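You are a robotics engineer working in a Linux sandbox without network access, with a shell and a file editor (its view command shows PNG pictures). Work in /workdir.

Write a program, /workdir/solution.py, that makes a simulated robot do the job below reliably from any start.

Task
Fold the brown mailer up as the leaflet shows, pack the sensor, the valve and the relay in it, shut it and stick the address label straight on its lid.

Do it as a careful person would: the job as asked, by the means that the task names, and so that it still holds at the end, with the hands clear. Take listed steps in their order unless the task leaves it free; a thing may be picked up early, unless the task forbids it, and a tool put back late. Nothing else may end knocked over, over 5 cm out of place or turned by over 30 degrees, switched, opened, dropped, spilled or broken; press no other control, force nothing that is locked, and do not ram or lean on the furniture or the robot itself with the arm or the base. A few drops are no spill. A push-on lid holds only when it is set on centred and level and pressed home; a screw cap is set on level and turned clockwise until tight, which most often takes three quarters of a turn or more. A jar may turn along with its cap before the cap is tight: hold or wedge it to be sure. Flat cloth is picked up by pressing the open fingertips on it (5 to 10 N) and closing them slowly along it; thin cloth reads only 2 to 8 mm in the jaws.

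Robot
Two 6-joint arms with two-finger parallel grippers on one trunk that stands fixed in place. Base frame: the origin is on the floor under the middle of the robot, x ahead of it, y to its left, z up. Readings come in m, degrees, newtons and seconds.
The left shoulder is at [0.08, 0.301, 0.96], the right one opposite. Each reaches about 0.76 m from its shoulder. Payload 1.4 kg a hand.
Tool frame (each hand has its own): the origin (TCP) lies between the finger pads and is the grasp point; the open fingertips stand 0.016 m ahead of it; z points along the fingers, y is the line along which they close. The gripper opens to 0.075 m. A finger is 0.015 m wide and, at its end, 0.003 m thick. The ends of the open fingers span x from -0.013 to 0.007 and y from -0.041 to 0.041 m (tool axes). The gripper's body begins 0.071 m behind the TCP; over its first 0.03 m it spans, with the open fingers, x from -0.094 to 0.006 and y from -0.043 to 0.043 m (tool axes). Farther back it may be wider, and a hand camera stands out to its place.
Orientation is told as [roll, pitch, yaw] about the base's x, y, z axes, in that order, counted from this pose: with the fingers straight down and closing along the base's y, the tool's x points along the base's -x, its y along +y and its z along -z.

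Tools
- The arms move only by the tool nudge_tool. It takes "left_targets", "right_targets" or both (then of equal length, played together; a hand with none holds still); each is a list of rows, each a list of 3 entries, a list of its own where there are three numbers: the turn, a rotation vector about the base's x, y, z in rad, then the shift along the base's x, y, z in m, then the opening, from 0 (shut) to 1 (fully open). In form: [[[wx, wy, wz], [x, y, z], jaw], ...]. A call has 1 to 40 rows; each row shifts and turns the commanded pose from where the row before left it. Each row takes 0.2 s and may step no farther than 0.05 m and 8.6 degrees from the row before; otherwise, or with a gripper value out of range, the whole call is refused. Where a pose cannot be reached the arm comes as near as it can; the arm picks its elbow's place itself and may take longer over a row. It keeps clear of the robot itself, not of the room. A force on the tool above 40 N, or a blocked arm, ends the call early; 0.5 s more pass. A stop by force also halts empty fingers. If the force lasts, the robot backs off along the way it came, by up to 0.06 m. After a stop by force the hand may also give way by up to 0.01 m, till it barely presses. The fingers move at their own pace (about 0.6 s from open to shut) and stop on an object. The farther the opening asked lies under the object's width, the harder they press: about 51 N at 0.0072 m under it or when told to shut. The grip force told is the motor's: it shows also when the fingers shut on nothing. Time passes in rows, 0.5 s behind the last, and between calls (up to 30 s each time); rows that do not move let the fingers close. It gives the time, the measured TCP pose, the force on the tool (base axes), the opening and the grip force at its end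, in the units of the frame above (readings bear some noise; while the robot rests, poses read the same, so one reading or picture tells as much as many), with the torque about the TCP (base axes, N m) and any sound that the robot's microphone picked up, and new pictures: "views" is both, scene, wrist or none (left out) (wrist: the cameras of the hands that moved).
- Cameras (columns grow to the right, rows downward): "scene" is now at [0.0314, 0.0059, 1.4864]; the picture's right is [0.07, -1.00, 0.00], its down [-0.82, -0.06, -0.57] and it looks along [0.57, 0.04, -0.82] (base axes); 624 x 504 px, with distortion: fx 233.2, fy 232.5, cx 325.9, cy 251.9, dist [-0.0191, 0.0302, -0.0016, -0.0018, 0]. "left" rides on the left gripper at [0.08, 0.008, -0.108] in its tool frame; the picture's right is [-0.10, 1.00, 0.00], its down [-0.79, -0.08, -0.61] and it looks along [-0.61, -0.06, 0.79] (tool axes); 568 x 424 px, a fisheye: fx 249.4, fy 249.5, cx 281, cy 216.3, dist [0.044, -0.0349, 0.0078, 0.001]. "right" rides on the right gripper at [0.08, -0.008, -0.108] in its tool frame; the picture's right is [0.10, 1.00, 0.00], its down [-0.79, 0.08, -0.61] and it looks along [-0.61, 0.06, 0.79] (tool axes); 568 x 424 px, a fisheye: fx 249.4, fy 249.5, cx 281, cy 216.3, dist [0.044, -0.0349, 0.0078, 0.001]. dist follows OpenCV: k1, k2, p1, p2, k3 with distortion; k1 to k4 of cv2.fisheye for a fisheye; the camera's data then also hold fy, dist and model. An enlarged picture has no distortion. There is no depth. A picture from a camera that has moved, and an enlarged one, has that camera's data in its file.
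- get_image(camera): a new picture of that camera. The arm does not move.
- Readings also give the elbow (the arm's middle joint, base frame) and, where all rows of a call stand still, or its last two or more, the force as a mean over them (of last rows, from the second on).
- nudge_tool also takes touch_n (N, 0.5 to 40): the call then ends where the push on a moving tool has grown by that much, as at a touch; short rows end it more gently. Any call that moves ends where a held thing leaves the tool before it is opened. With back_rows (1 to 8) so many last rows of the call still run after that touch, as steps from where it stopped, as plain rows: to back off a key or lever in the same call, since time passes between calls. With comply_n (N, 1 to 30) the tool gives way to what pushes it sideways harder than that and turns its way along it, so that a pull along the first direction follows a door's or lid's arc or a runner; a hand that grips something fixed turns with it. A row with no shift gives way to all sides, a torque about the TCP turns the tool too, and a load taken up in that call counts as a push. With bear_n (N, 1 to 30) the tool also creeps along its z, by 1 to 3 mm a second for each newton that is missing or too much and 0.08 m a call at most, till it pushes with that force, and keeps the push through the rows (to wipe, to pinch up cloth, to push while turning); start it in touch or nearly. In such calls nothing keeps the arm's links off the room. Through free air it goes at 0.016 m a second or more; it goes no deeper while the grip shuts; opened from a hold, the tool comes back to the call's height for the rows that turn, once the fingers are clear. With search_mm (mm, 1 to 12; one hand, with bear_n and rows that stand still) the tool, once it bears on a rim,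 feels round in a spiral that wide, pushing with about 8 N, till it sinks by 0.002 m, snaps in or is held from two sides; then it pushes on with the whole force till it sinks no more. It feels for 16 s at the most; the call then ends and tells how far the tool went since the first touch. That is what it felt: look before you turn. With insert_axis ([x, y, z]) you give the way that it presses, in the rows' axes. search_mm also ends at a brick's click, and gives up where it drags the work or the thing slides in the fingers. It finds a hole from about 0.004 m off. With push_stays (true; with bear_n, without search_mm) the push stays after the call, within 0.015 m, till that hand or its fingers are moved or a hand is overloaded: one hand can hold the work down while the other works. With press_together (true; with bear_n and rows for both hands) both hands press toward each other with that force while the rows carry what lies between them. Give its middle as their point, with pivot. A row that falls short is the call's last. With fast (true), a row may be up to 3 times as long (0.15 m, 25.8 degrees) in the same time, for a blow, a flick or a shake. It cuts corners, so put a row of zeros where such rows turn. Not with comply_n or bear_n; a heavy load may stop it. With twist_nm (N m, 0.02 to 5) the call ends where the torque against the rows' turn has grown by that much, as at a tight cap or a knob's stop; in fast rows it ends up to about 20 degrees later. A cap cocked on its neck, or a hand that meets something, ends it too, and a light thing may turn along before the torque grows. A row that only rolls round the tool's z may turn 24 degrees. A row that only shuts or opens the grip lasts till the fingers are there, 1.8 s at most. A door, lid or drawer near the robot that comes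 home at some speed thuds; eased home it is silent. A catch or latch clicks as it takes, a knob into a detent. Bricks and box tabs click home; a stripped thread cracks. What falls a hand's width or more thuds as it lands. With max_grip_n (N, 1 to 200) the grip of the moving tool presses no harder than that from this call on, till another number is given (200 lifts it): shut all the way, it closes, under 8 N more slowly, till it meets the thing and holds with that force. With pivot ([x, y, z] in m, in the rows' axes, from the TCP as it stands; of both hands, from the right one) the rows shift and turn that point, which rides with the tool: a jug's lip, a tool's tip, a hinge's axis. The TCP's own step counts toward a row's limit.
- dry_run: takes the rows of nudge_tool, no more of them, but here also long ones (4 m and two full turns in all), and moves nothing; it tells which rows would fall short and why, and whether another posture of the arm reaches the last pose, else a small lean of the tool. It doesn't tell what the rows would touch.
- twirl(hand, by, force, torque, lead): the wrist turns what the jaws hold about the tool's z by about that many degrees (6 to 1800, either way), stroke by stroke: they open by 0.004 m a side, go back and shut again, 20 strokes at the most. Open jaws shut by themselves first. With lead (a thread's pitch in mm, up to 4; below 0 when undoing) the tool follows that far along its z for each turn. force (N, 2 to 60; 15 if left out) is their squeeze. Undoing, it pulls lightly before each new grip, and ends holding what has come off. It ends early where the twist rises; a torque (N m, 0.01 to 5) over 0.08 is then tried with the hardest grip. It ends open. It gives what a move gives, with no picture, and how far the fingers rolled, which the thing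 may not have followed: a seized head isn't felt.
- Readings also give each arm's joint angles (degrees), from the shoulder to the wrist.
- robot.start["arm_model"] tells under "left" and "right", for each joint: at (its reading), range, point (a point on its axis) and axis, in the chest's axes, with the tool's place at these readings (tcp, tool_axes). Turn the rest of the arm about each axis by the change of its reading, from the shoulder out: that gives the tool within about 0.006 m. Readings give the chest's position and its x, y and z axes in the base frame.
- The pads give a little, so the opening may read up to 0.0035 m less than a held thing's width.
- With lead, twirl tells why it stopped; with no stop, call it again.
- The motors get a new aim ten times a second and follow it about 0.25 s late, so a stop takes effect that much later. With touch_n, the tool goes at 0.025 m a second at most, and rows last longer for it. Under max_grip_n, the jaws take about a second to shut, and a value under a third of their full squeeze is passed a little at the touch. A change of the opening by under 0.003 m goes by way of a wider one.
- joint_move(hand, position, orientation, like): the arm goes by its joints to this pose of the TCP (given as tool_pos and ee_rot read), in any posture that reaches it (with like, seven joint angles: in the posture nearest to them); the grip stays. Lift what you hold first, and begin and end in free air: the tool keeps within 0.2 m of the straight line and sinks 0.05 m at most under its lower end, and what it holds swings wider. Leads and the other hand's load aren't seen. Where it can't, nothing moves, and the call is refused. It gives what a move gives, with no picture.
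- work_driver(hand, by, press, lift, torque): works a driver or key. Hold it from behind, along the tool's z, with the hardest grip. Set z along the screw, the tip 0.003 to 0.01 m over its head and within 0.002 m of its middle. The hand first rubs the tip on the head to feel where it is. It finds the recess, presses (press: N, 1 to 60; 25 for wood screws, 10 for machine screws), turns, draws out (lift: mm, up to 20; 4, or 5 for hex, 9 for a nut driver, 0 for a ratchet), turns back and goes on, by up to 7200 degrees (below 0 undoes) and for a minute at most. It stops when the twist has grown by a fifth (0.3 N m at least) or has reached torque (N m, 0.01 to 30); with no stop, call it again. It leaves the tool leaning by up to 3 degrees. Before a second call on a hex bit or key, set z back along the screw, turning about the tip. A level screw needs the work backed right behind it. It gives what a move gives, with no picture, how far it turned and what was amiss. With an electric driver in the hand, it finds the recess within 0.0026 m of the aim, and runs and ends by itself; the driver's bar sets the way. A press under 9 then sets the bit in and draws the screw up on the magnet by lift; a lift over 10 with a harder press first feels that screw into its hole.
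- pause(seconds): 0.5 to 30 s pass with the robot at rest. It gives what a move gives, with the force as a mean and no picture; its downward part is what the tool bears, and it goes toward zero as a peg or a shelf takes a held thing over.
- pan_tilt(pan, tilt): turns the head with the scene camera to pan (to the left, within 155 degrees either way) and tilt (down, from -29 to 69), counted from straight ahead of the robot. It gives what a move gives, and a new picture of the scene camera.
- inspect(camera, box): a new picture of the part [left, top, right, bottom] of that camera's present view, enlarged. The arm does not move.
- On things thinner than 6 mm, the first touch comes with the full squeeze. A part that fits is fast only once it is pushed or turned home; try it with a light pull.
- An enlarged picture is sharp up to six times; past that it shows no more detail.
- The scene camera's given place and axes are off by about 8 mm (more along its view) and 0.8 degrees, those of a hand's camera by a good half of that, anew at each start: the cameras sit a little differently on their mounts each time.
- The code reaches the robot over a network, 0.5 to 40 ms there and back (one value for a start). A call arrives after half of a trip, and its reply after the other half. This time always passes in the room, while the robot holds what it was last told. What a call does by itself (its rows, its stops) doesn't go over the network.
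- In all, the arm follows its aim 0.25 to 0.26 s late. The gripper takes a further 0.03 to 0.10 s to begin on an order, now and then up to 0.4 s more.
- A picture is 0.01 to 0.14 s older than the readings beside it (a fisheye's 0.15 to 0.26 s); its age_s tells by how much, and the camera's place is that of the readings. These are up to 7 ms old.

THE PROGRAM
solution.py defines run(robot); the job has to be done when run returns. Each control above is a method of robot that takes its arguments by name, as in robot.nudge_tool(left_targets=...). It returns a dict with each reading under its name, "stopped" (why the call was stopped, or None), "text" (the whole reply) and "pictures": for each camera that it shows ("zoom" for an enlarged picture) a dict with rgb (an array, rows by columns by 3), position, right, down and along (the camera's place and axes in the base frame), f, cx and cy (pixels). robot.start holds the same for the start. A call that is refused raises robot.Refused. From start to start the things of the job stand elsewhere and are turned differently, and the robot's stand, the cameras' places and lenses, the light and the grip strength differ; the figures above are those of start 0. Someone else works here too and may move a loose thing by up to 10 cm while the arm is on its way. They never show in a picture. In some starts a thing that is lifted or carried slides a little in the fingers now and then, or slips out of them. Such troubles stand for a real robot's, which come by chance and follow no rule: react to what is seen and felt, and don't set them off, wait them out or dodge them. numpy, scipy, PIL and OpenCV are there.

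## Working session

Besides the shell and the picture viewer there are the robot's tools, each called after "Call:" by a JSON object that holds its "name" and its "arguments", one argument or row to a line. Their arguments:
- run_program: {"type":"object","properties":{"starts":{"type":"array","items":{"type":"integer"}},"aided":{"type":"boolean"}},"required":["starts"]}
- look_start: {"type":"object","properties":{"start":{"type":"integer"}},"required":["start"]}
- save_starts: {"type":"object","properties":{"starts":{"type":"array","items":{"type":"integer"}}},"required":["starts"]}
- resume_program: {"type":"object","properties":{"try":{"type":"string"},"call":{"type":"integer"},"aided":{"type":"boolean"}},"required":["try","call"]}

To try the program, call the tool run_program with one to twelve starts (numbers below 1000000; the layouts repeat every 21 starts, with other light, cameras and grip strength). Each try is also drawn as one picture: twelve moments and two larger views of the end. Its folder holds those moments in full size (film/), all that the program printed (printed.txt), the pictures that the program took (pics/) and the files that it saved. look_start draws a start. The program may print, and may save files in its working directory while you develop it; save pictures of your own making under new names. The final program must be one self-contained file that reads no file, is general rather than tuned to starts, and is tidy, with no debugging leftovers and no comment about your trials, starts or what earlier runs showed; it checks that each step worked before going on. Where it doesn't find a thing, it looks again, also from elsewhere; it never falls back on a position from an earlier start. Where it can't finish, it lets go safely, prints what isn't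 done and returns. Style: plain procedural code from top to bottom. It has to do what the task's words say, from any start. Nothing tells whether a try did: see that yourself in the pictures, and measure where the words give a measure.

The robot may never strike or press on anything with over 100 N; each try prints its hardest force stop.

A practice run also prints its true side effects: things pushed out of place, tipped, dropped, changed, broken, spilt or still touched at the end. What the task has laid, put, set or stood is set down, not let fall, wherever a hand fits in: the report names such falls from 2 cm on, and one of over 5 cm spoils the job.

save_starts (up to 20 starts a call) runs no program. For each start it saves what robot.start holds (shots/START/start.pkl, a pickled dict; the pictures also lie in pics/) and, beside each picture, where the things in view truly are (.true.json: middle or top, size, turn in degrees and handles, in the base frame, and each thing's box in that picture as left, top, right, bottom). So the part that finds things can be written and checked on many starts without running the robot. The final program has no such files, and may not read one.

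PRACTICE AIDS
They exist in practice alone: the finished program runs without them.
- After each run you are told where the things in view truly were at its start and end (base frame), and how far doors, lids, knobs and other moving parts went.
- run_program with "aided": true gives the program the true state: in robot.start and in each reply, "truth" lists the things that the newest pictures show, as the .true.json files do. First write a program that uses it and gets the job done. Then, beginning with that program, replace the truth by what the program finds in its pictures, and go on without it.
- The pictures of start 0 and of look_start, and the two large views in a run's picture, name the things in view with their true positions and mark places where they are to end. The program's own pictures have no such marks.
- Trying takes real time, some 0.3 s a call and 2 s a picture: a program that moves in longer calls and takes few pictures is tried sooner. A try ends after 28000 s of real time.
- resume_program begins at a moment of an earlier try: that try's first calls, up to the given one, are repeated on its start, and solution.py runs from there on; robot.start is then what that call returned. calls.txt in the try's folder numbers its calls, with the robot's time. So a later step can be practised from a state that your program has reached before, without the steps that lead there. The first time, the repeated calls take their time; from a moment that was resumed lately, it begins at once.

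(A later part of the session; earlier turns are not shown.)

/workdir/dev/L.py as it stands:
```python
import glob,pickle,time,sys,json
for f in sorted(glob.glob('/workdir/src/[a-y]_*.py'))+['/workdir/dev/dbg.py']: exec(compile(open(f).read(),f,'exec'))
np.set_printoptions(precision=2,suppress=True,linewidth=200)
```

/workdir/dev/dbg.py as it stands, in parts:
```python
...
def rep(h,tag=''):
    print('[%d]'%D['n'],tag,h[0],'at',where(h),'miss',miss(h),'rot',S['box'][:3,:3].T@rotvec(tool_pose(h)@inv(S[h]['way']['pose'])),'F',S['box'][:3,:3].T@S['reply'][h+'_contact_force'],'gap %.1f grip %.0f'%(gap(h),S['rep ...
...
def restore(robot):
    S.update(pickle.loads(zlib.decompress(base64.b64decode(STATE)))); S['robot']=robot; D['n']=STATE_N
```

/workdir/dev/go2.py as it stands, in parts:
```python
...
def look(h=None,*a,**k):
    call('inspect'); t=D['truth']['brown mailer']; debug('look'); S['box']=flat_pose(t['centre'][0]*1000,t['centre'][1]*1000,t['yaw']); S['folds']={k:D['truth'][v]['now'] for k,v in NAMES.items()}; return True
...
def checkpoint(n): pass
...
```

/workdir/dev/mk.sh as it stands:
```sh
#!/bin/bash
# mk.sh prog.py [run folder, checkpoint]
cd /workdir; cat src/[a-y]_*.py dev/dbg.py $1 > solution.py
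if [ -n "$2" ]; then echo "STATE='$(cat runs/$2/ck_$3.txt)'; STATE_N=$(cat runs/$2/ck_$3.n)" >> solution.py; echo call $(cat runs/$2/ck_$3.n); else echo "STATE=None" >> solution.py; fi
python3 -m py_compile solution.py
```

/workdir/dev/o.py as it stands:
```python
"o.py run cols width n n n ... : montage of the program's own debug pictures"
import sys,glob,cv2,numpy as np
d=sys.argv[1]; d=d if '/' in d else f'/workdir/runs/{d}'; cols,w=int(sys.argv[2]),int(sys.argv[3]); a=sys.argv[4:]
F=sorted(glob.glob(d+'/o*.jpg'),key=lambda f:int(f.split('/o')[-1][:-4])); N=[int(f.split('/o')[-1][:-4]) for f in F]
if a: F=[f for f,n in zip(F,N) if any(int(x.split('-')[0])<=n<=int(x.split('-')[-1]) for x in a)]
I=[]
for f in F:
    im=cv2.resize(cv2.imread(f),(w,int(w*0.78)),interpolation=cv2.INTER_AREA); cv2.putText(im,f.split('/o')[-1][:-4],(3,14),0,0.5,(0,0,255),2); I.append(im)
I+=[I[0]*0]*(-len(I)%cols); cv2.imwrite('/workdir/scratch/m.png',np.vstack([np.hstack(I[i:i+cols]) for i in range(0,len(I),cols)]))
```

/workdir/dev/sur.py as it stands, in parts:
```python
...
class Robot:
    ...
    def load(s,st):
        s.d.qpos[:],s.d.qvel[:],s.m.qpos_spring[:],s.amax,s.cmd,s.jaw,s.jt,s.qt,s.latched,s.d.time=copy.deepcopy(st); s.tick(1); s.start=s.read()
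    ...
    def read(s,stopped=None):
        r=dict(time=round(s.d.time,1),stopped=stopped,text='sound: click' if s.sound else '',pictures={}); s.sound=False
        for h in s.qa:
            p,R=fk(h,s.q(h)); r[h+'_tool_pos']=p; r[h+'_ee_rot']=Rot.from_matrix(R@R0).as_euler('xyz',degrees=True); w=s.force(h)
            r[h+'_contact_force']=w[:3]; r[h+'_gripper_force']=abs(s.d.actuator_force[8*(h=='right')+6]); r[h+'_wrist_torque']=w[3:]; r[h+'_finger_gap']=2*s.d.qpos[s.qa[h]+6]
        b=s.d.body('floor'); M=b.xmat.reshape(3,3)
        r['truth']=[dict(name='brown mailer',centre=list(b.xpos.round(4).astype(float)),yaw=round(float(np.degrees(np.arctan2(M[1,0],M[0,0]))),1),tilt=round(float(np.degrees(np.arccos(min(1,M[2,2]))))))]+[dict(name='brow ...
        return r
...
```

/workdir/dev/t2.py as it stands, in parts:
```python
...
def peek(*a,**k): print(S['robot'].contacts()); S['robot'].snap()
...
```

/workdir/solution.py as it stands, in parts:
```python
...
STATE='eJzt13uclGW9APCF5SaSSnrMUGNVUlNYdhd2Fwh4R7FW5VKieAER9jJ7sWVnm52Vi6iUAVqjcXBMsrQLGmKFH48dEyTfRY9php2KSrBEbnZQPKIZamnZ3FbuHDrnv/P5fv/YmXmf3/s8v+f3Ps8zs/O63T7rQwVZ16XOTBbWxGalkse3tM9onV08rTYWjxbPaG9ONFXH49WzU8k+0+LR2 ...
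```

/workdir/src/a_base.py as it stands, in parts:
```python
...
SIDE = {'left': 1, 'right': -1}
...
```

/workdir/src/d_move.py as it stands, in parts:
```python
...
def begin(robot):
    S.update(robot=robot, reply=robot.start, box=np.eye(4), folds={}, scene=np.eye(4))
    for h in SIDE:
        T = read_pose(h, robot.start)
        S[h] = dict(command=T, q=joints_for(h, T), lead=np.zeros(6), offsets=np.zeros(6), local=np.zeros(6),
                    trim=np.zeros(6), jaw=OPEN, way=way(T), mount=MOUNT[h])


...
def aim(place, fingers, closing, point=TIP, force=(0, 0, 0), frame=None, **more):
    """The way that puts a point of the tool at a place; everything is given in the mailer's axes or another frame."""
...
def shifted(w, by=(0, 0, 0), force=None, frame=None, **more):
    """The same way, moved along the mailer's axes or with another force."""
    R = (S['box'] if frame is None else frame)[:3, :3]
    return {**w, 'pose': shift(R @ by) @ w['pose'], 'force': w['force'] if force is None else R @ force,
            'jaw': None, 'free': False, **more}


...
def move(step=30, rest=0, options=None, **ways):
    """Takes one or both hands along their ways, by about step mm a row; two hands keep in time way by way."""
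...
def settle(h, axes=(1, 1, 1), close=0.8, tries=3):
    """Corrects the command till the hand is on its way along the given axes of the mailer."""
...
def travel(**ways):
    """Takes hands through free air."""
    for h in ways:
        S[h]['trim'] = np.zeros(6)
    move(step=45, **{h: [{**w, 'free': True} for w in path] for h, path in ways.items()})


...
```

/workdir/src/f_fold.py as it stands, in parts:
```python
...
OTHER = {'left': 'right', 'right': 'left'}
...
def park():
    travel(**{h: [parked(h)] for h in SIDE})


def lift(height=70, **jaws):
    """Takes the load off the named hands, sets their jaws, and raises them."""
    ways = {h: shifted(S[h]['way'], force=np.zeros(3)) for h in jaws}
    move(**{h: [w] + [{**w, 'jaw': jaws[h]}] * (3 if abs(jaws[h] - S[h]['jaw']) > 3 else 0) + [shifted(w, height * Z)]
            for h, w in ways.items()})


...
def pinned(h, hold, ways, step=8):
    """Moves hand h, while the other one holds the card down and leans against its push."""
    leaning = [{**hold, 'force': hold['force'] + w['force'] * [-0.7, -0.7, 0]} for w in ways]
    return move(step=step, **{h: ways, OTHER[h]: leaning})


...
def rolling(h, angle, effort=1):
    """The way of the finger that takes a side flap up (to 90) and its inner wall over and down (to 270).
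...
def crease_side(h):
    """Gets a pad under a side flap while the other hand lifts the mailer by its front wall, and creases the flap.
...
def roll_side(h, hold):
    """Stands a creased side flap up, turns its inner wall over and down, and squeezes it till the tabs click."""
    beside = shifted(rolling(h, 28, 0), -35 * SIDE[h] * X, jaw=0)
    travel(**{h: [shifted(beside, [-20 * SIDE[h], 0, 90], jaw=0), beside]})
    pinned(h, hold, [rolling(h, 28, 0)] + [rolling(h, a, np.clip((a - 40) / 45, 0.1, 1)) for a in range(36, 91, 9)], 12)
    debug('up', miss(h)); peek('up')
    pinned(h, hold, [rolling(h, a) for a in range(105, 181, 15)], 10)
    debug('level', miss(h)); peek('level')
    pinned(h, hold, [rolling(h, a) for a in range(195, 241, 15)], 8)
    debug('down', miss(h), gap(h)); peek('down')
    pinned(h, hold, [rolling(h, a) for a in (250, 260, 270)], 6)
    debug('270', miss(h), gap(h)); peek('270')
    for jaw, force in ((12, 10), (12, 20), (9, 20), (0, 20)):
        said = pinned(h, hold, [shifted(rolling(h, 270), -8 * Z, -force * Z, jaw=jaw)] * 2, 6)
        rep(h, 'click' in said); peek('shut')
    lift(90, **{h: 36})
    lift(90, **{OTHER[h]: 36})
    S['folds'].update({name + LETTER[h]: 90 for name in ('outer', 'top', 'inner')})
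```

View /workdir/scratch/m.png

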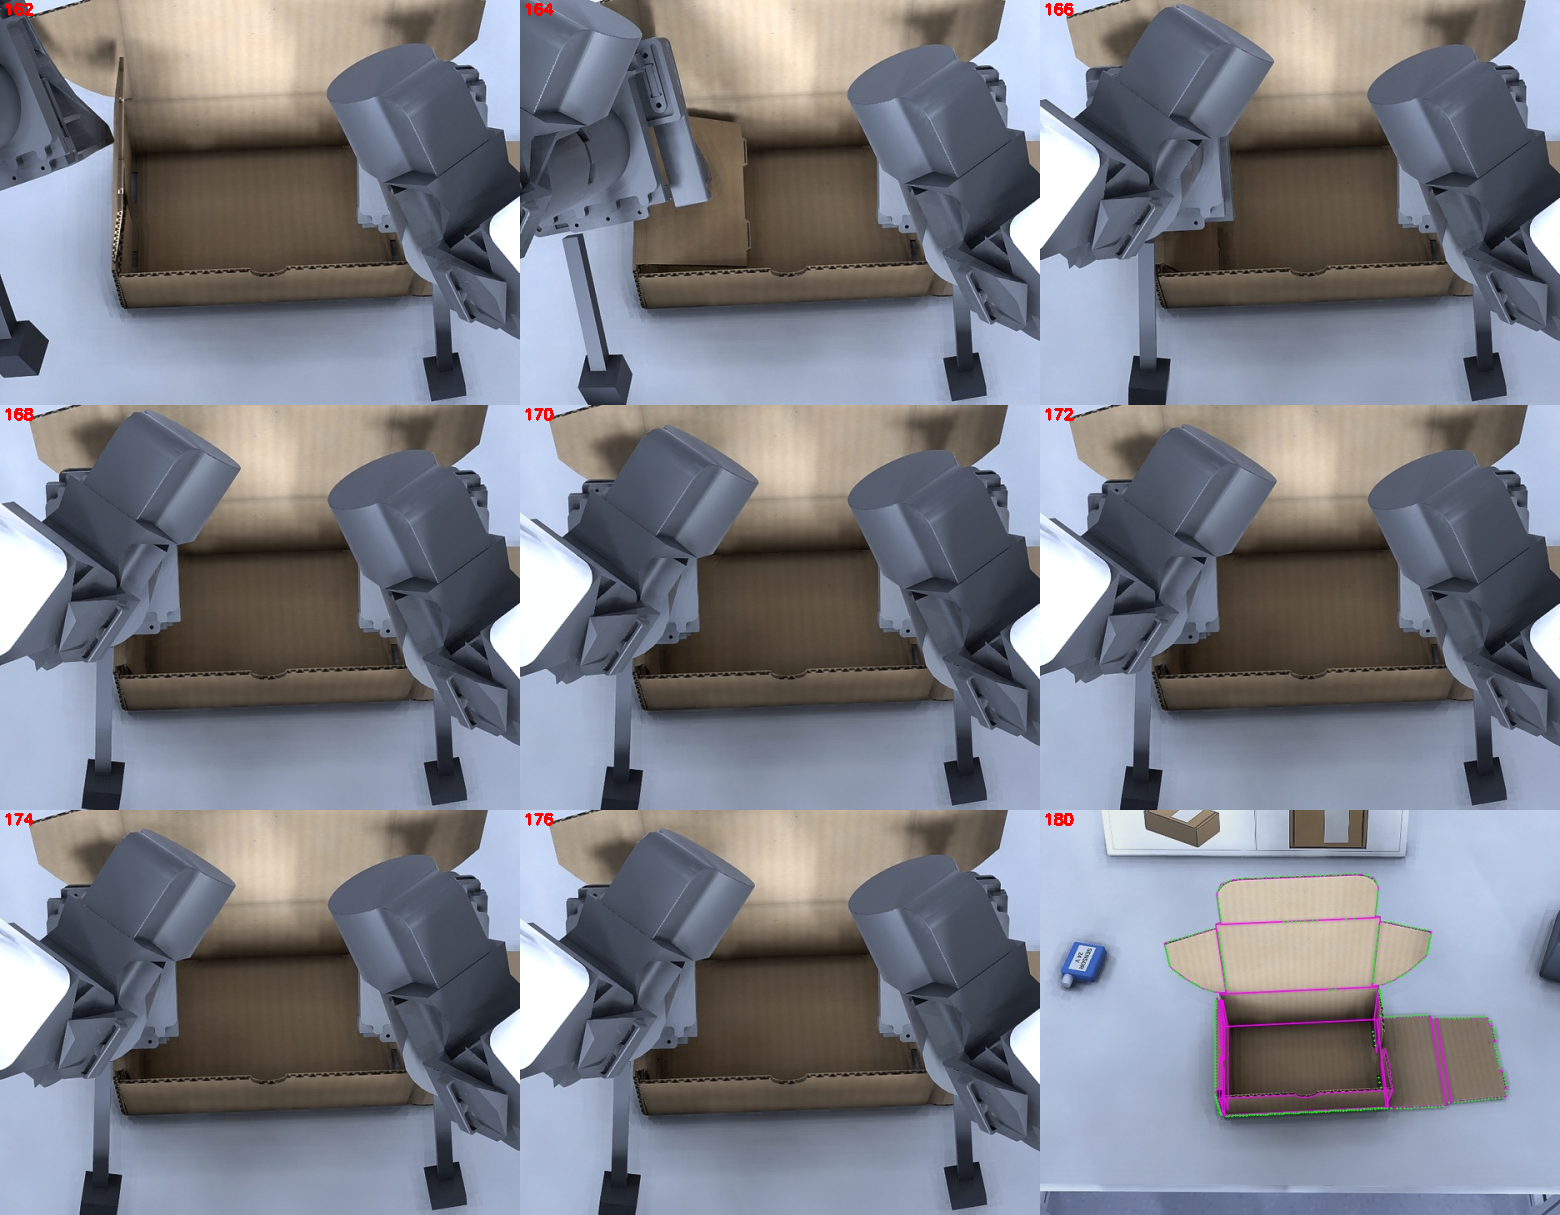

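View /workdir/scratch/leaf.png

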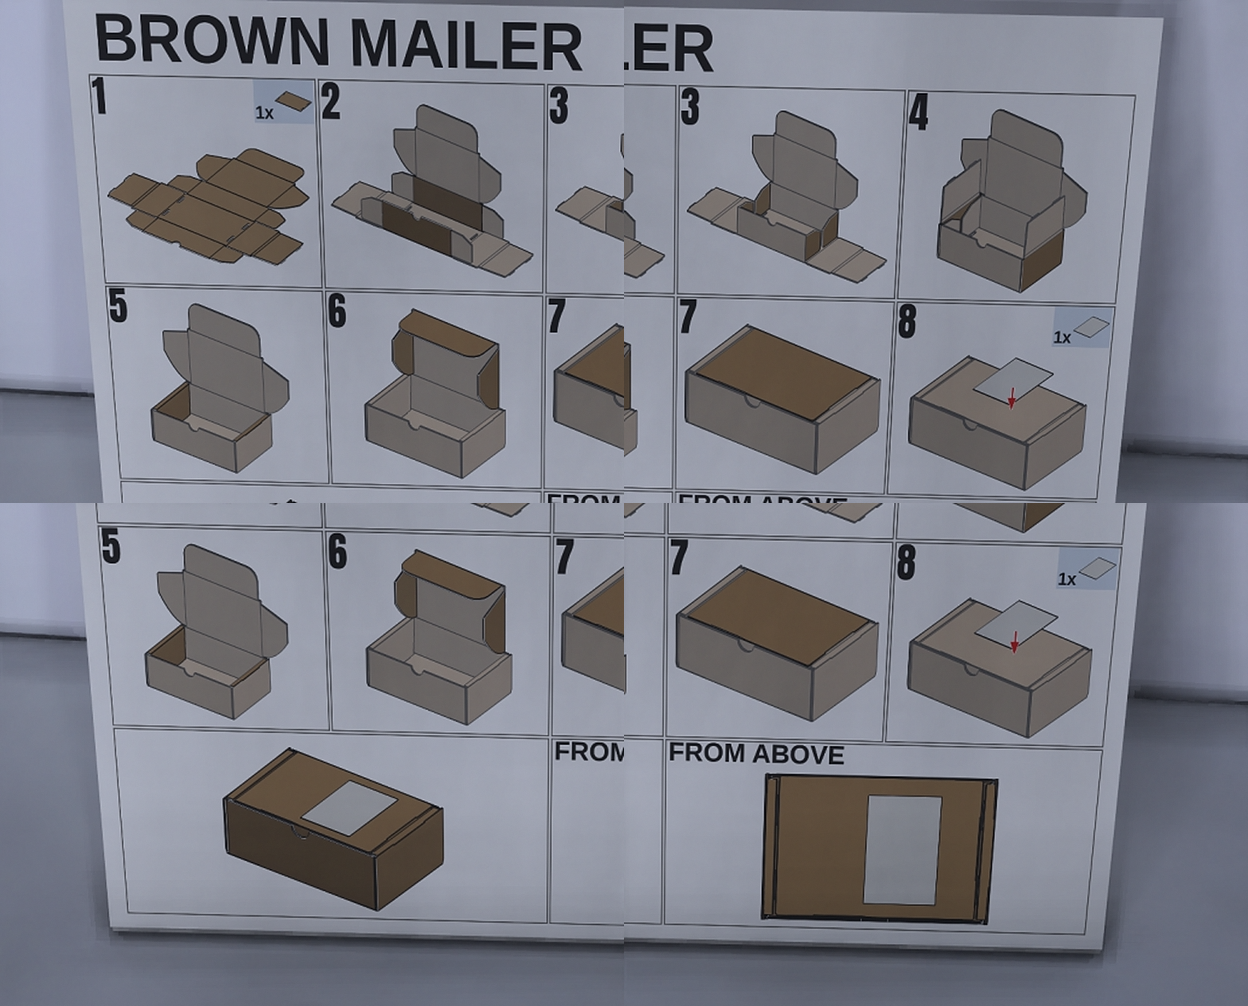

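```bash
cd /workdir; python3 - <<'E'
import pickle
f=open('runs/046_start1/log.pkl','rb')
n=159
while True:
    try: name,r=pickle.load(f)
    except EOFError: break
    n+=1
    if n in(167,175,177,178): print(n,name,list(r.keys())); print(r['text'])
    if n==180:
        for t in r['truth']: print(t)
E
grep -il click runs/*/printed.txt
```

```text
167 nudge_tool ['stopped', 'text', 'time', 'left_tool_pos', 'left_ee_rot', 'left_contact_force', 'left_wrist_torque', 'left_finger_gap', 'left_gripper_force', 'left_joint angles', 'left_elbow', 'right_tool_pos', 'right_ee_rot', 'right_contact_force', 'right_wrist_torque', 'right_finger_gap', 'right_gripper_force', 'right_joint angles', 'right_elbow', "left joints allow a turn about the tool's z of", "right joints allow a turn about the tool's z of", 'chest position', 'chest axes', 'head pan, tilt', 'truth', 'pictures']
time: 322.9
left_tool_pos: [0.4013, 0.0912, 0.7699]
left_ee_rot: [0.3, -36.8, 1.2]
left_contact_force: [-4.6, -0.7, 10.4]
left_wrist_torque: [-0.14, -0.03, 0.07]
left_finger_gap: 0.0128
left_gripper_force: 11.6
left_joint angles: [37.3, 29.9, 0.0, 124.7, -4.7, 112.1, 32.6]
left_elbow: [0.182, 0.2099, 1.1907]
right_tool_pos: [0.4139, -0.0937, 0.7756]
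right_ee_rot: [-1.3, -50.7, 6.2]
right_contact_force: [-0.6, -1.0, 14.2]
right_wrist_torque: [0.21, 0.92, -0.15]
right_finger_gap: 0.0019
right_gripper_force: 58.2
right_joint angles: [38.2, 29.7, 0.0, 136.0, -31.2, 115.4, 21.8]
right_elbow: [0.1785, -0.2072, 1.1916]
left joints allow a turn about the tool's z of: [150.0, -80.0]
right joints allow a turn about the tool's z of: [100.0, -140.0]
chest position: [-0.0006, 0.0001, 0.96]
chest axes: [[1.0, 0.0, 0.0005], [0.0, 1.0, 0.0], [-0.0005, 0.0, 1.0]]
head pan, tilt: [0.0, 58.1]
175 nudge_tool ['stopped', 'text', 'time', 'left_tool_pos', 'left_ee_rot', 'left_contact_force', 'left_mean force', 'left_wrist_torque', 'left_finger_gap', 'left_gripper_force', 'left_joint angles', 'left_elbow', 'right_tool_pos', 'right_ee_rot', 'right_contact_force', 'right_mean force', 'right_wrist_torque', 'right_finger_gap', 'right_gripper_force', 'right_joint angles', 'right_elbow', "left joints allow a turn about the tool's z of", "right joints allow a turn about the tool's z of", 'chest position', 'chest axes', 'head pan, tilt', 'truth', 'pictures']
time: 329.0
left_tool_pos: [0.3939, 0.0986, 0.7491]
left_ee_rot: [2.0, -35.0, -0.8]
left_contact_force: [-0.9, 0.4, 24.2]
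left_mean force: [-0.93, 1.04, 24.97]
left_wrist_torque: [-0.15, 0.44, -0.05]
left_finger_gap: 0.0086
left_gripper_force: 40.1
left_joint angles: [36.9, 32.8, 0.0, 125.9, -7.1, 111.5, 31.2]
left_elbow: [0.1887, 0.2028, 1.1836]
right_tool_pos: [0.4143, -0.094, 0.7754]
right_ee_rot: [-1.4, -50.8, 6.3]
right_contact_force: [-1.7, -0.3, 15.9]
right_mean force: [-1.61, -0.27, 15.24]
right_wrist_torque: [0.19, 0.69, -0.11]
right_finger_gap: 0.0019
right_gripper_force: 57.6
right_joint angles: [38.1, 29.7, 0.0, 136.0, -31.3, 115.4, 21.7]
right_elbow: [0.1792, -0.2058, 1.1879]
left joints allow a turn about the tool's z of: [160.0, -90.0]
right joints allow a turn about the tool's z of: [100.0, -140.0]
chest position: [-0.0007, 0.0001, 0.96]
chest axes: [[1.0, 0.0, 0.0006], [0.0, 1.0, 0.0], [-0.0006, 0.0, 1.0]]
head pan, tilt: [0.0, 58.1]
177 nudge_tool ['stopped', 'text', 'time', 'left_tool_pos', 'left_ee_rot', 'left_contact_force', 'left_wrist_torque', 'left_finger_gap', 'left_gripper_force', 'left_joint angles', 'left_elbow', 'right_tool_pos', 'right_ee_rot', 'right_contact_force', 'right_wrist_torque', 'right_finger_gap', 'right_gripper_force', 'right_joint angles', 'right_elbow', "left joints allow a turn about the tool's z of", 'chest position', 'chest axes', 'head pan, tilt', 'truth', 'pictures']
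time: 332.9
left_tool_pos: [0.4047, 0.0909, 0.8471]
left_ee_rot: [-0.4, -37.1, 0.8]
left_contact_force: [-0.2, 0.8, -0.1]
left_wrist_torque: [-0.05, 0.0, 0.01]
left_finger_gap: 0.0355
left_gripper_force: 0.1
left_joint angles: [36.8, 18.0, 0.0, 119.9, 10.9, 111.3, 31.5]
left_elbow: [0.143, 0.2363, 1.2136]
right_tool_pos: [0.4142, -0.0941, 0.7755]
right_ee_rot: [-1.4, -50.8, 6.3]
right_contact_force: [-1.7, -0.5, 16.2]
right_wrist_torque: [0.19, 0.63, -0.08]
right_finger_gap: 0.0019
right_gripper_force: 57.7
right_joint angles: [38.2, 29.7, 0.0, 136.1, -31.4, 115.4, 21.7]
right_elbow: [0.1792, -0.2058, 1.1879]
left joints allow a turn about the tool's z of: [150.0, -80.0]
chest position: [-0.0004, 0.0001, 0.96]
chest axes: [[1.0, 0.0, 0.0003], [0.0, 1.0, 0.0], [-0.0003, 0.0, 1.0]]
head pan, tilt: [0.0, 58.1]
178 nudge_tool ['stopped', 'text', 'time', 'left_tool_pos', 'left_ee_rot', 'left_contact_force', 'left_wrist_torque', 'left_finger_gap', 'left_gripper_force', 'left_joint angles', 'left_elbow', 'right_tool_pos', 'right_ee_rot', 'right_contact_force', 'right_wrist_torque', 'right_finger_gap', 'right_gripper_force', 'right_joint angles', 'right_elbow', "right joints allow a turn about the tool's z of", 'chest position', 'chest axes', 'head pan, tilt', 'truth', 'pictures']
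time: 336.5
left_tool_pos: [0.4001, 0.0946, 0.8463]
left_ee_rot: [0.8, -35.9, 0.2]
left_contact_force: [-0.2, 0.8, -1.3]
left_wrist_torque: [-0.03, -0.04, 0.02]
left_finger_gap: 0.0355
left_gripper_force: 0.1
left_joint angles: [36.8, 17.9, 0.0, 119.7, 12.7, 111.3, 31.5]
left_elbow: [0.143, 0.2363, 1.2136]
right_tool_pos: [0.4258, -0.0874, 0.878]
right_ee_rot: [0.0, -54.1, 5.7]
right_contact_force: [0.5, -0.2, -1.5]
right_wrist_torque: [0.05, 0.02, -0.02]
right_finger_gap: 0.0363
right_gripper_force: 0.1
right_joint angles: [38.1, 12.1, 0.0, 130.7, -12.1, 115.7, 20.4]
right_elbow: [0.1176, -0.2525, 1.2186]
right joints allow a turn about the tool's z of: [100.0, -140.0]
chest position: [-0.0002, 0.0001, 0.96]
chest axes: [[1.0, 0.0, 0.0], [0.0, 1.0, 0.0], [0.0, 0.0, 1.0]]
head pan, tilt: [0.0, 58.1]
{'name': 'brown mailer', 'centre': [0.394, -0.002, 0.741], 'size': [0.186, 0.118, 0.003], 'yaw': -86.0, 'tilt': 0, 'foot_top_z': [0.74, 0.743]}
{'name': 'sensor', 'centre': [0.532, 0.277, 0.748], 'size': [0.064, 0.042, 0.017], 'yaw': 169.0, 'tilt': 0, 'foot_top_z': [0.74, 0.757]}
{'name': 'brown mailer inside', 'top': [0.398, -0.001, 0.743], 'size': [0.142, 0.091], 'yaw': -86.0}
{'name': 'valve', 'centre': [0.412, 0.402, 0.749], 'size': [0.084, 0.027, 0.018], 'yaw': -170.0, 'tilt': 0, 'foot_top_z': [0.74, 0.758]}
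{'name': 'relay', 'centre': [0.496, 0.401, 0.75], 'size': [0.042, 0.028, 0.021], 'yaw': -95.0, 'tilt': 0, 'foot_top_z': [0.74, 0.761]}
{'name': 'address label', 'centre': [0.513, -0.358, 0.815], 'size': [0.06, 0.09, 0.0], 'yaw': -112.0, 'tilt': 0, 'foot_top_z': [0.814, 0.816]}
{'name': 'brown mailer right inner wall', 'centre': [0.406, -0.198, 0.742], 'handles': [[0.407, -0.223, 0.742]], 'moves': 'turns', 'axis': [-1.0, -0.06, 0.0], 'pivot': [0.404, -0.166, 0.742], 'now': -0.0, 'shut_open': [90.0, 0.0]}
{'name': 'label feeder', 'centre': [0.548, -0.372, 0.777], 'size': [0.12, 0.118, 0.075], 'yaw': -112.0, 'tilt': 0, 'foot_top_z': [0.74, 0.815]}
{'name': 'brown mailer right wall top', 'centre': [0.404, -0.163, 0.742], 'moves': 'turns', 'axis': [-1.0, -0.06, 0.0], 'pivot': [0.403, -0.16, 0.742], 'now': -0.0, 'shut_open': [90.0, 0.0]}
{'name': 'brown mailer right front ear', 'centre': [0.364, -0.093, 0.774], 'handles': [[0.385, -0.091, 0.772]], 'moves': 'turns', 'axis': [-0.07, 0.0, 1.0], 'pivot': [0.338, -0.095, 0.775], 'now': 91.3, 'shut_open': [90.0, 0.0]}
{'name': 'brown mailer left lid wing', 'centre': [0.461, 0.109, 0.864], 'handles': [[0.461, 0.133, 0.875]], 'moves': 'turns', 'axis': [0.12, 0.01, 0.99], 'pivot': [0.462, 0.085, 0.861], 'now': 0.6, 'shut_open': [90.0, 0.0]}
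{'name': 'brown mailer left wall top', 'centre': [0.388, 0.088, 0.807], 'moves': 'turns', 'axis': [1.0, 0.06, 0.0], 'pivot': [0.388, 0.092, 0.807], 'now': 76.5, 'shut_open': [90.0, 0.0]}
{'name': 'brown mailer right lid wing', 'centre': [0.474, -0.103, 0.864], 'handles': [[0.477, -0.127, 0.875]], 'moves': 'turns', 'axis': [-0.12, -0.01, -0.99], 'pivot': [0.472, -0.079, 0.861], 'now': 0.1, 'shut_open': [90.0, 0.0]}
{'name': 'brown mailer right outer wall', 'centre': [0.401, -0.127, 0.742], 'moves': 'turns', 'axis': [-1.0, -0.06, 0.0], 'pivot': [0.399, -0.095, 0.741], 'now': 0.1, 'shut_open': [90.0, 0.0]}
{'name': 'brown mailer left front ear', 'centre': [0.353, 0.086, 0.774], 'handles': [[0.374, 0.088, 0.772]], 'moves': 'turns', 'axis': [0.07, 0.0, -1.0], 'pivot': [0.327, 0.084, 0.775], 'now': 89.5, 'shut_open': [90.0, 0.0]}
{'name': 'brown mailer left outer wall', 'centre': [0.388, 0.092, 0.774], 'moves': 'turns', 'axis': [1.0, 0.06, 0.0], 'pivot': [0.388, 0.092, 0.741], 'now': 89.7, 'shut_open': [90.0, 0.0]}
```

```bash
cd /workdir; cat > dev/e23.py <<'E'
SUR=dict(pose=(0.395,0.0,-86),angles={'front wall':88,'back wall':86,'left back ear':90,'right back ear':90,'left front ear':90,'right front ear':90,'left outer wall':90,'left wall top':90,'left inner wall':90})
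def press_side(h):
    top = aim([-87.5 * SIDE[h], 0, 69], -Z, SIDE[h] * Y, jaw=56)
    travel(**{h: [shifted(top, [-30*SIDE[h], -20, 90], jaw=56), shifted(top, 12 * Z)]})
    settle(h, close=1)
    for f in (3, 7, 14):
        said = move(step=6, rest=1, **{h: [shifted(top, force=-f * Z)]})
        rep(h, said if 'click' in said else ''); peek('pressed %d' % f, c=(-60*SIDE[h],0,40), half=120)
    lift(90, **{h: 56})
def run(robot):
    if STATE: restore(robot)
    else: begin(robot); look(); park()
    press_side('left'); park(); peek('one',c=(-60,0,40), half=120)
    checkpoint('pressed')
    hold=crease_side('right')
    roll_side('right',hold); park(); look(moved=10,unsure={'back':5}); 
    press_side('right'); park(); look(moved=10,unsure={'back':5}); checkpoint('two')
E
python3 - <<'E'
import re
s=open('/workdir/src/f_fold.py').read()
old=s[s.index("    for jaw, force in ((12, 10)"):s.index("    lift(90, **{h: 36})\n    lift(90, **{OTHER")]
s=s.replace(old,"""    for jaw, force in ((9, 8), (8, 14), (0, 14)):
        said = pinned(h, hold, [shifted(rolling(h, 270), force=-force * Z, jaw=jaw)] * 2, 6)
        rep(h, 'click' in said); peek('shut')
""")
open('/workdir/src/f_fold.py','w').write(s)
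E
cat dev/go2.py; cat dev/flt.sh; sed -n 150,200p dev/sur.py; python3 dev/go2.py dev/e23.py 1.5 "rb.sheet(views=((7,10),),n=25,cols=5,W=300,H=230,sc=600,c=(0.37,0,0.86))" | dev/flt.sh
```

```text
"python3 dev/go2.py prog.py [film dt] [python lines run afterwards]"
import sys; sys.path.insert(0,'/workdir/dev')
import sur
exec(open('/workdir/dev/L.py').read()); D['sur']=True; SUR={}; STATE=None
NAMES={'front':'front wall','back':'back wall','lid':'lid','tuck':'tuck flap'}
for n,w in (('L','left'),('R','right')): NAMES.update({'front ear'+n:w+' front ear','back ear'+n:w+' back ear','wing'+n:w+' lid wing','outer'+n:w+' outer wall','top'+n:w+' wall top','inner'+n:w+' inner wall'})
def look(h=None,*a,**k):
    call('inspect'); t=D['truth']['brown mailer']; debug('look'); S['box']=flat_pose(t['centre'][0]*1000,t['centre'][1]*1000,t['yaw']); S['folds']={k:D['truth'][v]['now'] for k,v in NAMES.items()}; return True
def find_mailer(): look(); return 0,0
def calibrate(*a): pass
def checkpoint(n): pass
exec(open(sys.argv[1]).read())
rb=sur.Robot(**SUR); rb.film(float(sys.argv[2]) if len(sys.argv)>2 else 2)
try: run(rb)
except Exception: print(traceback.format_exc()[-600:])
print('T',round(rb.d.time),rb.hits)
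exec(sys.argv[3] if len(sys.argv)>3 else 'rb.sheet()')
#!/bin/bash
sed 's/[LR][a-z]*ear=\(8[789]\|9[0123]\) //g' | grep -v -e '^\[[0-9]*\] [a-z]* |' "$@" | cut -c1-420
                    x=mujoco.mj_geomDistance(m,d,a,b,0.03,None)
                    if x<0.008 and x!=0: s.warn('GUARD '+m.geom(a).name.split('#')[0]+'/'+m.geom(b).name.split('#')[0],8-1000*x)
        for h in s.qa:
            for g in s.gg[h]:
                P=s.hull[m.geom_dataid[g]].points@d.geom_xmat[g].reshape(3,3).T+d.geom_xpos[g]; k=(abs(P[:,1])<0.2)&(P[:,2]<1.0)
                if k.any() and P[k,0].min()<s.bodyx: s.warn('BODY '+m.geom(g).name.split('#')[0],1000*(s.bodyx-P[k,0].min()))
    bodyx=0.16
    def warn(s,k,v):
        if v>s.hits.get(k,(0,))[0]: s.hits[k]=(round(float(v),1),round(s.d.time))
    def pause(s,seconds): s.tick(int(min(seconds,2)*50)); return s.read()
    def inspect(s,**kw): return s.read()
    get_image=inspect
    def draw(s,fr,az,el,c,sc,W=400,H=330):
        xp,xm,tag=fr; v=np.array([K['cd'](el)*K['cd'](az),K['cd'](el)*K['sd'](az),-K['sd'](el)]); r=np.cross(v,[0,0,1.]); r/=np.linalg.norm(r); dn=np.cross(v,r)
        im=np.full((H,W,3),205,'u1'); zb=np.full((H,W),1e9,'f4'); Lg=-v*0.6+[0.2,0.3,0.7]
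        for g in range(1,s.m.ngeom):
            i=s.m.geom_dataid[g]; hl=s.hull[i]; M=xm[g].reshape(3,3); P=(hl.points@M.T+xp[g]-c)@np.array([r,dn,v]).T*sc+[W/2,H/2,0]; N=hl.equations[:,:3]@M.T
            for t,n in zip(hl.simplices,N):
                if n@v>-1e-3: continue
                Q=P[t]; x0,y0=np.maximum(Q[:,:2].min(0).astype(int)-1,0); x1,y1=np.minimum(Q[:,:2].max(0).astype(int)+2,[W,H])
                if x1<=x0 or y1<=y0: continue
                mk=np.zeros((y1-y0,x1-x0),'u1'); cv2.fillConvexPoly(mk,((Q[:,:2]-[x0,y0])*16).astype('i4'),1,8,4)
                z=np.clip(Q[0,2]-((np.arange(x0,x1)[None]-Q[0,0])*(n@r)+(np.arange(y0,y1)[:,None]-Q[0,1])*(n@dn))/(n@v),Q[:,2].min(),Q[:,2].max())
                ok=(mk>0)&(z<zb[y0:y1,x0:x1]); zb[y0:y1,x0:x1][ok]=z[ok]; im[y0:y1,x0:x1][ok]=np.clip(np.array(s.col[i])*(0.65+0.45*(n@Lg)),0,255)
        e=np.zeros((H,W),bool); e[1:]|=abs(np.diff(zb,axis=0))>6; e[:,1:]|=abs(np.diff(zb,axis=1))>6; im[e]=(im[e]*0.35).astype('u1')
        cv2.putText(im,tag,(3,13),0,0.45,(200,0,0)); return im
    def sheet(s,views=((0,35),),c=(0.37,0,0.83),sc=850,cols=4,n=12,out='/workdir/scratch/m.png',**kw):
        F=s.frames if len(s.frames)<=n else [s.frames[int(i)] for i in np.linspace(0,len(s.frames)-1,n)]
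        I=[s.draw(f,*v,np.array(c),sc,**kw) for f in F for v in views]; I+=[I[0]*0]*(-len(I)%cols)
        cv2.imwrite(out,np.vstack([np.hstack(I[i:i+cols]) for i in range(0,len(I),cols)])[...,::-1])
def contacts(s,thr=0.4):
    f=np.zeros(6); o={}
    for i in range(s.d.ncon):
        g=' / '.join(sorted(s.m.geom(x).name.split('#')[0] for x in s.d.contact.geom[i])); mujoco.mj_contactForce(s.m,s.d,i,f)
        if f[0]>thr and 'table' not in g: o[g]=round(o.get(g,0)+float(f[0]),1)
    return o
Robot.contacts=contacts
[4]  l at [-88.62  -1.32  68.28] miss [-1.12 -1.32 -0.72] rot [-0.21  0.51  0.07] F [0.11 1.23 6.68] gap 56.0 grip 0
[5] pressed 3 | front=88 back=83 Louter=90 Lwalltop=90 Linner=90 box[0. 0. 2.] y-0 t0
[6]  l at [-88.63  -1.31  68.16] miss [-1.13 -1.31 -0.84] rot [-0.18  0.53  0.08] F [ 0.13  1.2  10.66] gap 56.0 grip 0
[7] pressed 7 | front=88 back=83 Louter=90 Lwalltop=90 Linner=90 box[0. 0. 1.] y-0 t0
[8]  l at [-88.67  -1.31  67.94] miss [-1.17 -1.31 -1.06] rot [-0.05  0.63  0.09] F [ 0.2   0.96 17.69] gap 56.0 grip 0
[9] pressed 14 | front=88 back=83 Louter=90 Lwalltop=91 Linner=90 box[0. 0. 1.] y-0 t0
[18] up [ 7.08 -1.81 -3.91] | front=91 back=86 Louter=90 Lwalltop=90 Linner=90 Router=90 Rwalltop=7 Rinner=6 box[-0. -6.  1.] y-0 t0
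[22] up [-1.74 -1.27 -1.15] | front=91 back=86 Louter=90 Lwalltop=90 Linner=90 Router=87 Rwalltop=6 Rinner=5 box[-0. -6.  1.] y-0 t0
[24] level [ 2.89 -1.94 -3.85] | front=90 back=86 Louter=90 Lwalltop=90 Linner=90 Router=89 Rwalltop=84 Rinner=11 box[-0. -6.  1.] y-0 t0
[26] down [0.68 1.77 8.51] 30.773503062741607 | front=90 back=87 Louter=90 Lwalltop=90 Linner=90 Router=90 Rwalltop=116 Rinner=25 box[-1. -5.  1.] y0 t0
[28] 270 [-4.31  3.67 13.68] 13.971027686793098 | front=90 back=87 Louter=90 Lwalltop=90 Linner=90 Router=90 Rwalltop=114 Rinner=55 box[-1. -4.  1.] y1 t0
[29] 270 | front=90 back=87 Louter=90 Lwalltop=90 Linner=90 Router=90 Rwalltop=114 Rinner=55 box[-1. -4.  1.] y1 t0
[30] False r at [80.72 26.51 36.23] miss [-3.28  4.51 13.23] rot [1.57 0.17 0.47] F [ 0.6  -5.81 20.17] gap 11.6 grip 18
[32] False r at [81.09 26.7  35.72] miss [-2.91  4.7  12.72] rot [1.61 0.15 0.46] F [ 0.7  -5.59 25.87] gap 10.8 grip 20
  ! 34 ['sound: click']
[34] True r at [82.35 26.78 35.08] miss [-1.65  4.78 12.08] rot [ 1.63 -0.32  0.68] F [ 0.7  -5.31 25.46] gap 7.5 grip 51
[41]  r at [87.29 -2.45 68.44] miss [-0.21 -2.45 -0.56] rot [-0.64 -0.02 -0.19] F [0.23 1.37 6.72] gap 55.9 grip 0
[42] pressed 3 | front=88 back=83 Louter=90 Lwalltop=90 Linner=90 Router=90 Rwalltop=90 Rinner=90 box[-2.  4.  1.] y2 t0
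[43]  r at [87.24 -2.35 68.2 ] miss [-0.26 -2.35 -0.8 ] rot [-0.55 -0.06 -0.26] F [ 0.2   1.26 10.69] gap 55.9 grip 1
[44] pressed 7 | front=88 back=83 Louter=90 Lwalltop=90 Linner=90 Router=90 Rwalltop=90 Rinner=90 box[-2.  4.  1.] y2 t0
[45]  r at [87.27 -2.28 67.93] miss [-0.23 -2.28 -1.07] rot [-0.36 -0.27 -0.31] F [ 0.01  0.98 17.67] gap 55.9 grip 0
[46] pressed 14 | front=88 back=83 Louter=90 Lwalltop=90 Linner=90 Router=90 Rwalltop=90 Rinner=90 box[-2.  4.  1.] y2 t0
T 75 {'left finger / tuck flap': (0.3, 13), 'front wall / left finger': (10.6, 48), 'left palm / right tip': (1.2, 31), 'right finger / right inner wall': (15.1, 50), 'right finger / right outer wall': (12.3, 49), 'BLOCK right': (1.0, 49)}
```

```bash
cd /workdir; sed -i 's/    lift(90, \*\*{h: 56})/    move(step=15, **{h: [idle(top), idle(top, 15), shifted(top, [-30*SIDE[h], -30, 70])]})/' dev/e23.py; dev/mk.sh dev/e23.py 046_start1 one
```

```text
call 180
```

Call:
{"name": "resume_program", "arguments": {
  "try": "046_start1",
  "call": 180,
  "aided": true
}}

```text
start 1: the program ran to its end; ended at 425 s after 55 calls; force stops 0; side effects: none; picture: runs/047_start1/film.png
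truly, at the start (base frame, m): brown mailer middle [0.411, 0.009, 0.741], turned -79.0 degrees; sensor middle [0.532, 0.277, 0.748], turned 169.0 degrees; brown mailer inside top [0.415, 0.01, 0.743], turned -79.0 degrees; valve middle [0.412, 0.402, 0.749], turned -170.0 degrees; relay middle [0.496, 0.401, 0.75], turned -95.0 degrees; address label middle [0.513, -0.358, 0.815], turned -112.0 degrees; brown mailer left inner wall middle [0.375, 0.203, 0.741], turned to 0.0 degrees (shut 90.0, open 0.0); brown mailer left wall top middle [0.381, 0.168, 0.741], turned to 0.0 degrees (shut 90.0, open 0.0); brown mailer left outer wall middle [0.388, 0.133, 0.741], turned to -0.0 degrees (shut 90.0, open 0.0); brown mailer left front ear middle [0.301, 0.107, 0.741], turned to -0.0 degrees (shut 90.0, open 0.0); brown mailer left back ear middle [0.478, 0.14, 0.741], turned to 0.0 degrees (shut 90.0, open 0.0); label feeder middle [0.548, -0.372, 0.777], turned -112.0 degrees; brown mailer left lid wing middle [0.57, 0.147, 0.741], turned to 0.0 degrees (shut 90.0, open 0.0); brown mailer front wall middle [0.321, -0.008, 0.741], turned to 0.0 degrees (shut 90.0, open 0.0); brown mailer right inner wall middle [0.447, -0.185, 0.741], turned to 0.0 degrees (shut 90.0, open 0.0); brown mailer back wall middle [0.501, 0.026, 0.741], turned to -0.0 degrees (shut 90.0, open 0.0)
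truly, at the end (base frame, m): brown mailer middle [0.387, -0.002, 0.741], turned -87.0 degrees; sensor middle [0.532, 0.277, 0.748], turned 169.0 degrees; brown mailer inside top [0.391, -0.002, 0.743], turned -87.0 degrees; valve middle [0.412, 0.402, 0.749], turned -170.0 degrees; relay middle [0.496, 0.401, 0.75], turned -95.0 degrees; address label middle [0.513, -0.358, 0.815], turned -112.0 degrees; label feeder middle [0.548, -0.372, 0.777], turned -112.0 degrees; brown mailer right wall top middle [0.392, -0.093, 0.807], turned to 81.8 degrees (shut 90.0, open 0.0); brown mailer right lid wing middle [0.467, -0.105, 0.863], turned to 0.1 degrees (shut 90.0, open 0.0); brown mailer right front ear middle [0.36, -0.094, 0.772], turned to 89.5 degrees (shut 90.0, open 0.0); brown mailer left lid wing middle [0.456, 0.107, 0.864], turned to 0.6 degrees (shut 90.0, open 0.0); brown mailer left wall top middle [0.382, 0.088, 0.807], turned to 80.5 degrees (shut 90.0, open 0.0); brown mailer right outer wall middle [0.392, -0.096, 0.774], turned to 89.6 degrees (shut 90.0, open 0.0); brown mailer left front ear middle [0.35, 0.086, 0.772], turned to 89.5 degrees (shut 90.0, open 0.0); brown mailer right inner wall middle [0.391, -0.089, 0.775], turned to 97.5 degrees (shut 90.0, open 0.0); brown mailer left outer wall middle [0.382, 0.091, 0.774], turned to 89.6 degrees (shut 90.0, open 0.0)
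truly, parts that move: brown mailer left inner wall turns from 90 (shut) to 0 (open) degrees: 0 at the start, 0 to 109.4 on the way, 98.8 at the end; brown mailer left wall top turns from 90 (shut) to 0 (open) degrees: 0 at the start, 0 to 93.2 on the way, 80.5 at the end; brown mailer left outer wall turns from 90 (shut) to 0 (open) degrees: -0 at the start, -0 to 90.4 on the way, 89.6 at the end; brown mailer left front ear turns from 90 (shut) to 0 (open) degrees: -0 at the start, -0 to 92.2 on the way, 89.5 at the end; brown mailer left back ear turns from 90 (shut) to 0 (open) degrees: 0 at the start, 0 to 92.1 on the way, 89.9 at the end; brown mailer left lid wing turns from 90 (shut) to 0 (open) degrees: 0 at the start, 0 to 0.6 on the way, 0.6 at the end; brown mailer front wall turns from 90 (shut) to 0 (open) degrees: 0 at the start, 0 to 91.2 on the way, 91.2 at the end; brown mailer right inner wall turns from 90 (shut) to 0 (open) degrees: 0 at the start, 0 to 104.4 on the way, 97.5 at the end
90 box[ -5. -13.   1.] y1 t0
[215] False r at [89.9 15.1 14.4] miss [ 5.9 -6.9 -8.6] rot [-1.3 -0.7 -0.3] F [-1.   1.3 11.7] gap 8.8 grip 33
[216] shut | Router=90 Rinner=102 Rbackear=90 Rwalltop=79 Rfrontear=90 front=91 Lfrontear=90 Linner=99 Lwalltop=80 Louter=90 box[ -5. -13.   1.] y1 t0
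[217] False r at [89.9 15.1 14.4] miss [ 5.9 -6.9 -8.6] rot [-1.3 -0.7 -0.3] F [-1.1  0.  13.2] gap 8.8 grip 33
[218] shut | Router=90 Rinner=102 Rbackear=90 Rwalltop=79 Rfrontear=90 front=91 Lfrontear=90 Linner=99 Lwalltop=80 Louter=90 box[ -5. -13.   1.] y1 t0
[222] look None [ 2.  -5.4 -0.3 -0.  -0.  -0.   0.  -0.  -0.   0.2] 0.75 | Rwalltop=78 Rfrontear=90 Lwalltop=80 Router=90 Rinner=101 Lfrontear=90 Louter=90 box[ -5. -13.   1.] y1 t0
[227]  r at [87.7 -3.4 71.4] miss [ 0.2 -3.4  2.4] rot [-0.7  0.1  0.1] F [ 0.1 -1.2  6.7] gap 55.5 grip 0
[228] pressed 3 | Rwalltop=79 Rinner=100 Router=90 Rfrontear=90 Rbackear=90 front=91 back=83 lid=-2 box[-7. -8.  2.] y1 t0
  ! 229 ['heard: click, click']
[229] time: 415.8
left_tool_pos: [0.2559, 0.3958, 0.9576]
left_ee_rot: [-4.0, 3.6, 0.9]
left_contact_force: [2.7, 0.8, 0.3]
left_wrist_torque: [-0.01, -0.04, 0.0]
left_finger_gap: 0.0748
left_gripper_force: 0.0
left_joint angles: [-23.4, 1.8, 0.0, 108.7, 74.3, 87.6, -22.5]
left_elbow: [0.0869, 0.3098, 1.225]
right_tool_pos: [0.3882, -0.0909, 0.8238]
right_ee_rot: [3.6, -0.7, 93.9]
right_contact_force: [-0.4, -0.3, 11.7]
right_wrist_torque: [0.01, -0.27, 0.01]
right_finger_gap: 0.0555
right_gripper_force: 0.2
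right_joint angles: [36.9, 40.1, 0.0, 86.4, 56.1, 87.5, -57.1]
right_elbow: [0.2131, -0.1862, 1.1599]
right joints allow a turn about the tool's z of: [180.0, -60.0]
chest position: [-0.0004, 0.0001, 0.96]
chest axes: [[1.0, 0.0, 0.0002], [0.0, 1.0, 0.0], [-0.0002, 0.0, 1.0]]
head pan, tilt: [0.0, 58.1]
heard: click, click r at [87.9 -3.4 70.6] miss [ 0.4 -3.4  1.6] rot [-0.7  0.1  0.1] F [ 0.3 -0.4 11.7] gap 55.5 grip 0
[230] pressed 7 | Rwalltop=80 Rinner=99 Router=90 Rfrontear=90 Rbackear=90 front=91 back=83 lid=-2 box[-7. -8.  1.] y1 t0
[231]  r at [88.1 -3.5 69.7] miss [ 0.6 -3.5  0.7] rot [-0.6 -0.   0.1] F [-1.4 -2.  18.8] gap 55.3 grip 0
[232] pressed 14 | Rwalltop=82 Rinner=98 Router=90 Rfrontear=90 Rbackear=90 front=91 back=83 lid=-2 box[-7. -8.  1.] y1 t0
[235] look None [ 0.1  0.3  0.  -0.  -0.  -0.   0.   0.  -0.  -0.9] 0.73 | Rwalltop=82 Rfrontear=90 Lwalltop=80 Router=90 Lfrontear=90 Rinner=98 Louter=90 box[-7. -8.  1.] y1 t0
CHECKPOINT two call 235 t 425.0
```

```bash
cd /workdir; grep -v -e '^left_' -e '^right_' -e '^chest' -e '^head' -e '^time' -e 'joints allow' runs/047_start1/printed.txt | dev/flt.sh -e xxxx | cut -c1-260; python3 dev/o.py 047_start1 4 400 186-192 200-212 235
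```

```text
[183]  l at [-88.4   0.8  72.9] miss [-0.9  0.8  3.9] rot [0.8 0.4 0.1] F [ 1.8 -0.9  7.8] gap 55.4 grip 0
[184] pressed 3 | Lwalltop=77 Linner=102 Louter=90 back=83 front=86 lid=-1 box[-7. -9.  2.] y0 t0
[185]  l at [-88.6   1.1  72. ] miss [-1.1  1.1  3. ] rot [ 1.   0.6 -0.1] F [ 1.1 -0.8 12.7] gap 55.5 grip 0
[186] pressed 7 | Lwalltop=80 Linner=99 Louter=90 back=83 front=86 lid=-1 box[-8. -9.  1.] y0 t0
  ! 187 ['heard: click, click']
[187] time: 348.6
heard: click, click l at [-88.5   0.9  71.4] miss [-1.   0.9  2.4] rot [ 0.9  0.7 -0.1] F [ 0.2 -1.4 18.2] gap 55.5 grip 0
[188] pressed 14 | Lwalltop=80 Linner=99 Louter=90 back=83 front=86 lid=-1 box[-8. -8.  1.] y0 t0
CHECKPOINT pressed call 191 t 356.2
[194] look right [-1.5 -1.8 -0.3  0.5 -0.4  1.9  0.4 -0.6 -0.6] 0.77 | front=86 Lwalltop=80 Linner=99 Louter=90 back=83 box[-8. -8.  1.] y0 t0
[201] up [-0.2  1.8 -0. ] | Rinner=11 front=91 Linner=99 Lwalltop=80 Louter=90 Rwalltop=14 box[ -5. -15.   2.] y-0 t0
[205] up [-5.  -9.  -5.4] | Rinner=6 front=91 Rwalltop=7 Linner=99 Lwalltop=80 Louter=90 Router=90 box[ -4. -15.   2.] y-0 t0
[207] level [  2.4 -12.1 -15.1] | Rwalltop=85 Rinner=23 Router=90 front=91 Linner=99 Lwalltop=80 Louter=90 box[ -4. -15.   2.] y-0 t0
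[209] down [ 5.3 -6.5 -5.7] 30.8 | Rinner=68 Router=90 Rwalltop=88 front=91 Linner=99 Lwalltop=80 Louter=90 box[ -5. -15.   2.] y-0 t0
  ! 211 ['stopped in row 3 (right hand): the held thing left the tool; the commanded pose is now the measured one']
[211] 270 [ 1.5 -3.8  2.6] 15.100000000000001 | Rinner=104 Router=90 Rwalltop=70 front=91 Linner=99 Lwalltop=80 Louter=90 box[ -4. -14.   2.] y1 t0
[212] 270 | Rinner=104 Router=90 Rwalltop=70 front=91 Linner=99 Lwalltop=80 Louter=90 box[ -4. -14.   2.] y1 t0
[213] False r at [88.5 17.3 16.6] miss [ 4.5 -4.7 -6.4] rot [-0.8 -0.5 -0.5] F [-0.7  1.7  5.7] gap 9.7 grip 5
[215] False r at [89.9 15.1 14.4] miss [ 5.9 -6.9 -8.6] rot [-1.3 -0.7 -0.3] F [-1.   1.3 11.7] gap 8.8 grip 33
[217] False r at [89.9 15.1 14.4] miss [ 5.9 -6.9 -8.6] rot [-1.3 -0.7 -0.3] F [-1.1  0.  13.2] gap 8.8 grip 33
[222] look None [ 2.  -5.4 -0.3 -0.  -0.  -0.   0.  -0.  -0.   0.2] 0.75 | Rwalltop=78 Lwalltop=80 Router=90 Rinner=101 Louter=90 box[ -5. -13.   1.] y1 t0
[227]  r at [87.7 -3.4 71.4] miss [ 0.2 -3.4  2.4] rot [-0.7  0.1  0.1] F [ 0.1 -1.2  6.7] gap 55.5 grip 0
[228] pressed 3 | Rwalltop=79 Rinner=100 Router=90 front=91 back=83 lid=-2 box[-7. -8.  2.] y1 t0
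  ! 229 ['heard: click, click']
[229] time: 415.8
heard: click, click r at [87.9 -3.4 70.6] miss [ 0.4 -3.4  1.6] rot [-0.7  0.1  0.1] F [ 0.3 -0.4 11.7] gap 55.5 grip 0
[230] pressed 7 | Rwalltop=80 Rinner=99 Router=90 front=91 back=83 lid=-2 box[-7. -8.  1.] y1 t0
[231]  r at [88.1 -3.5 69.7] miss [ 0.6 -3.5  0.7] rot [-0.6 -0.   0.1] F [-1.4 -2.  18.8] gap 55.3 grip 0
[232] pressed 14 | Rwalltop=82 Rinner=98 Router=90 front=91 back=83 lid=-2 box[-7. -8.  1.] y1 t0
[235] look None [ 0.1  0.3  0.  -0.  -0.  -0.   0.   0.  -0.  -0.9] 0.73 | Rwalltop=82 Lwalltop=80 Router=90 Rinner=98 Louter=90 box[-7. -8.  1.] y1 t0
CHECKPOINT two call 235 t 425.0
```

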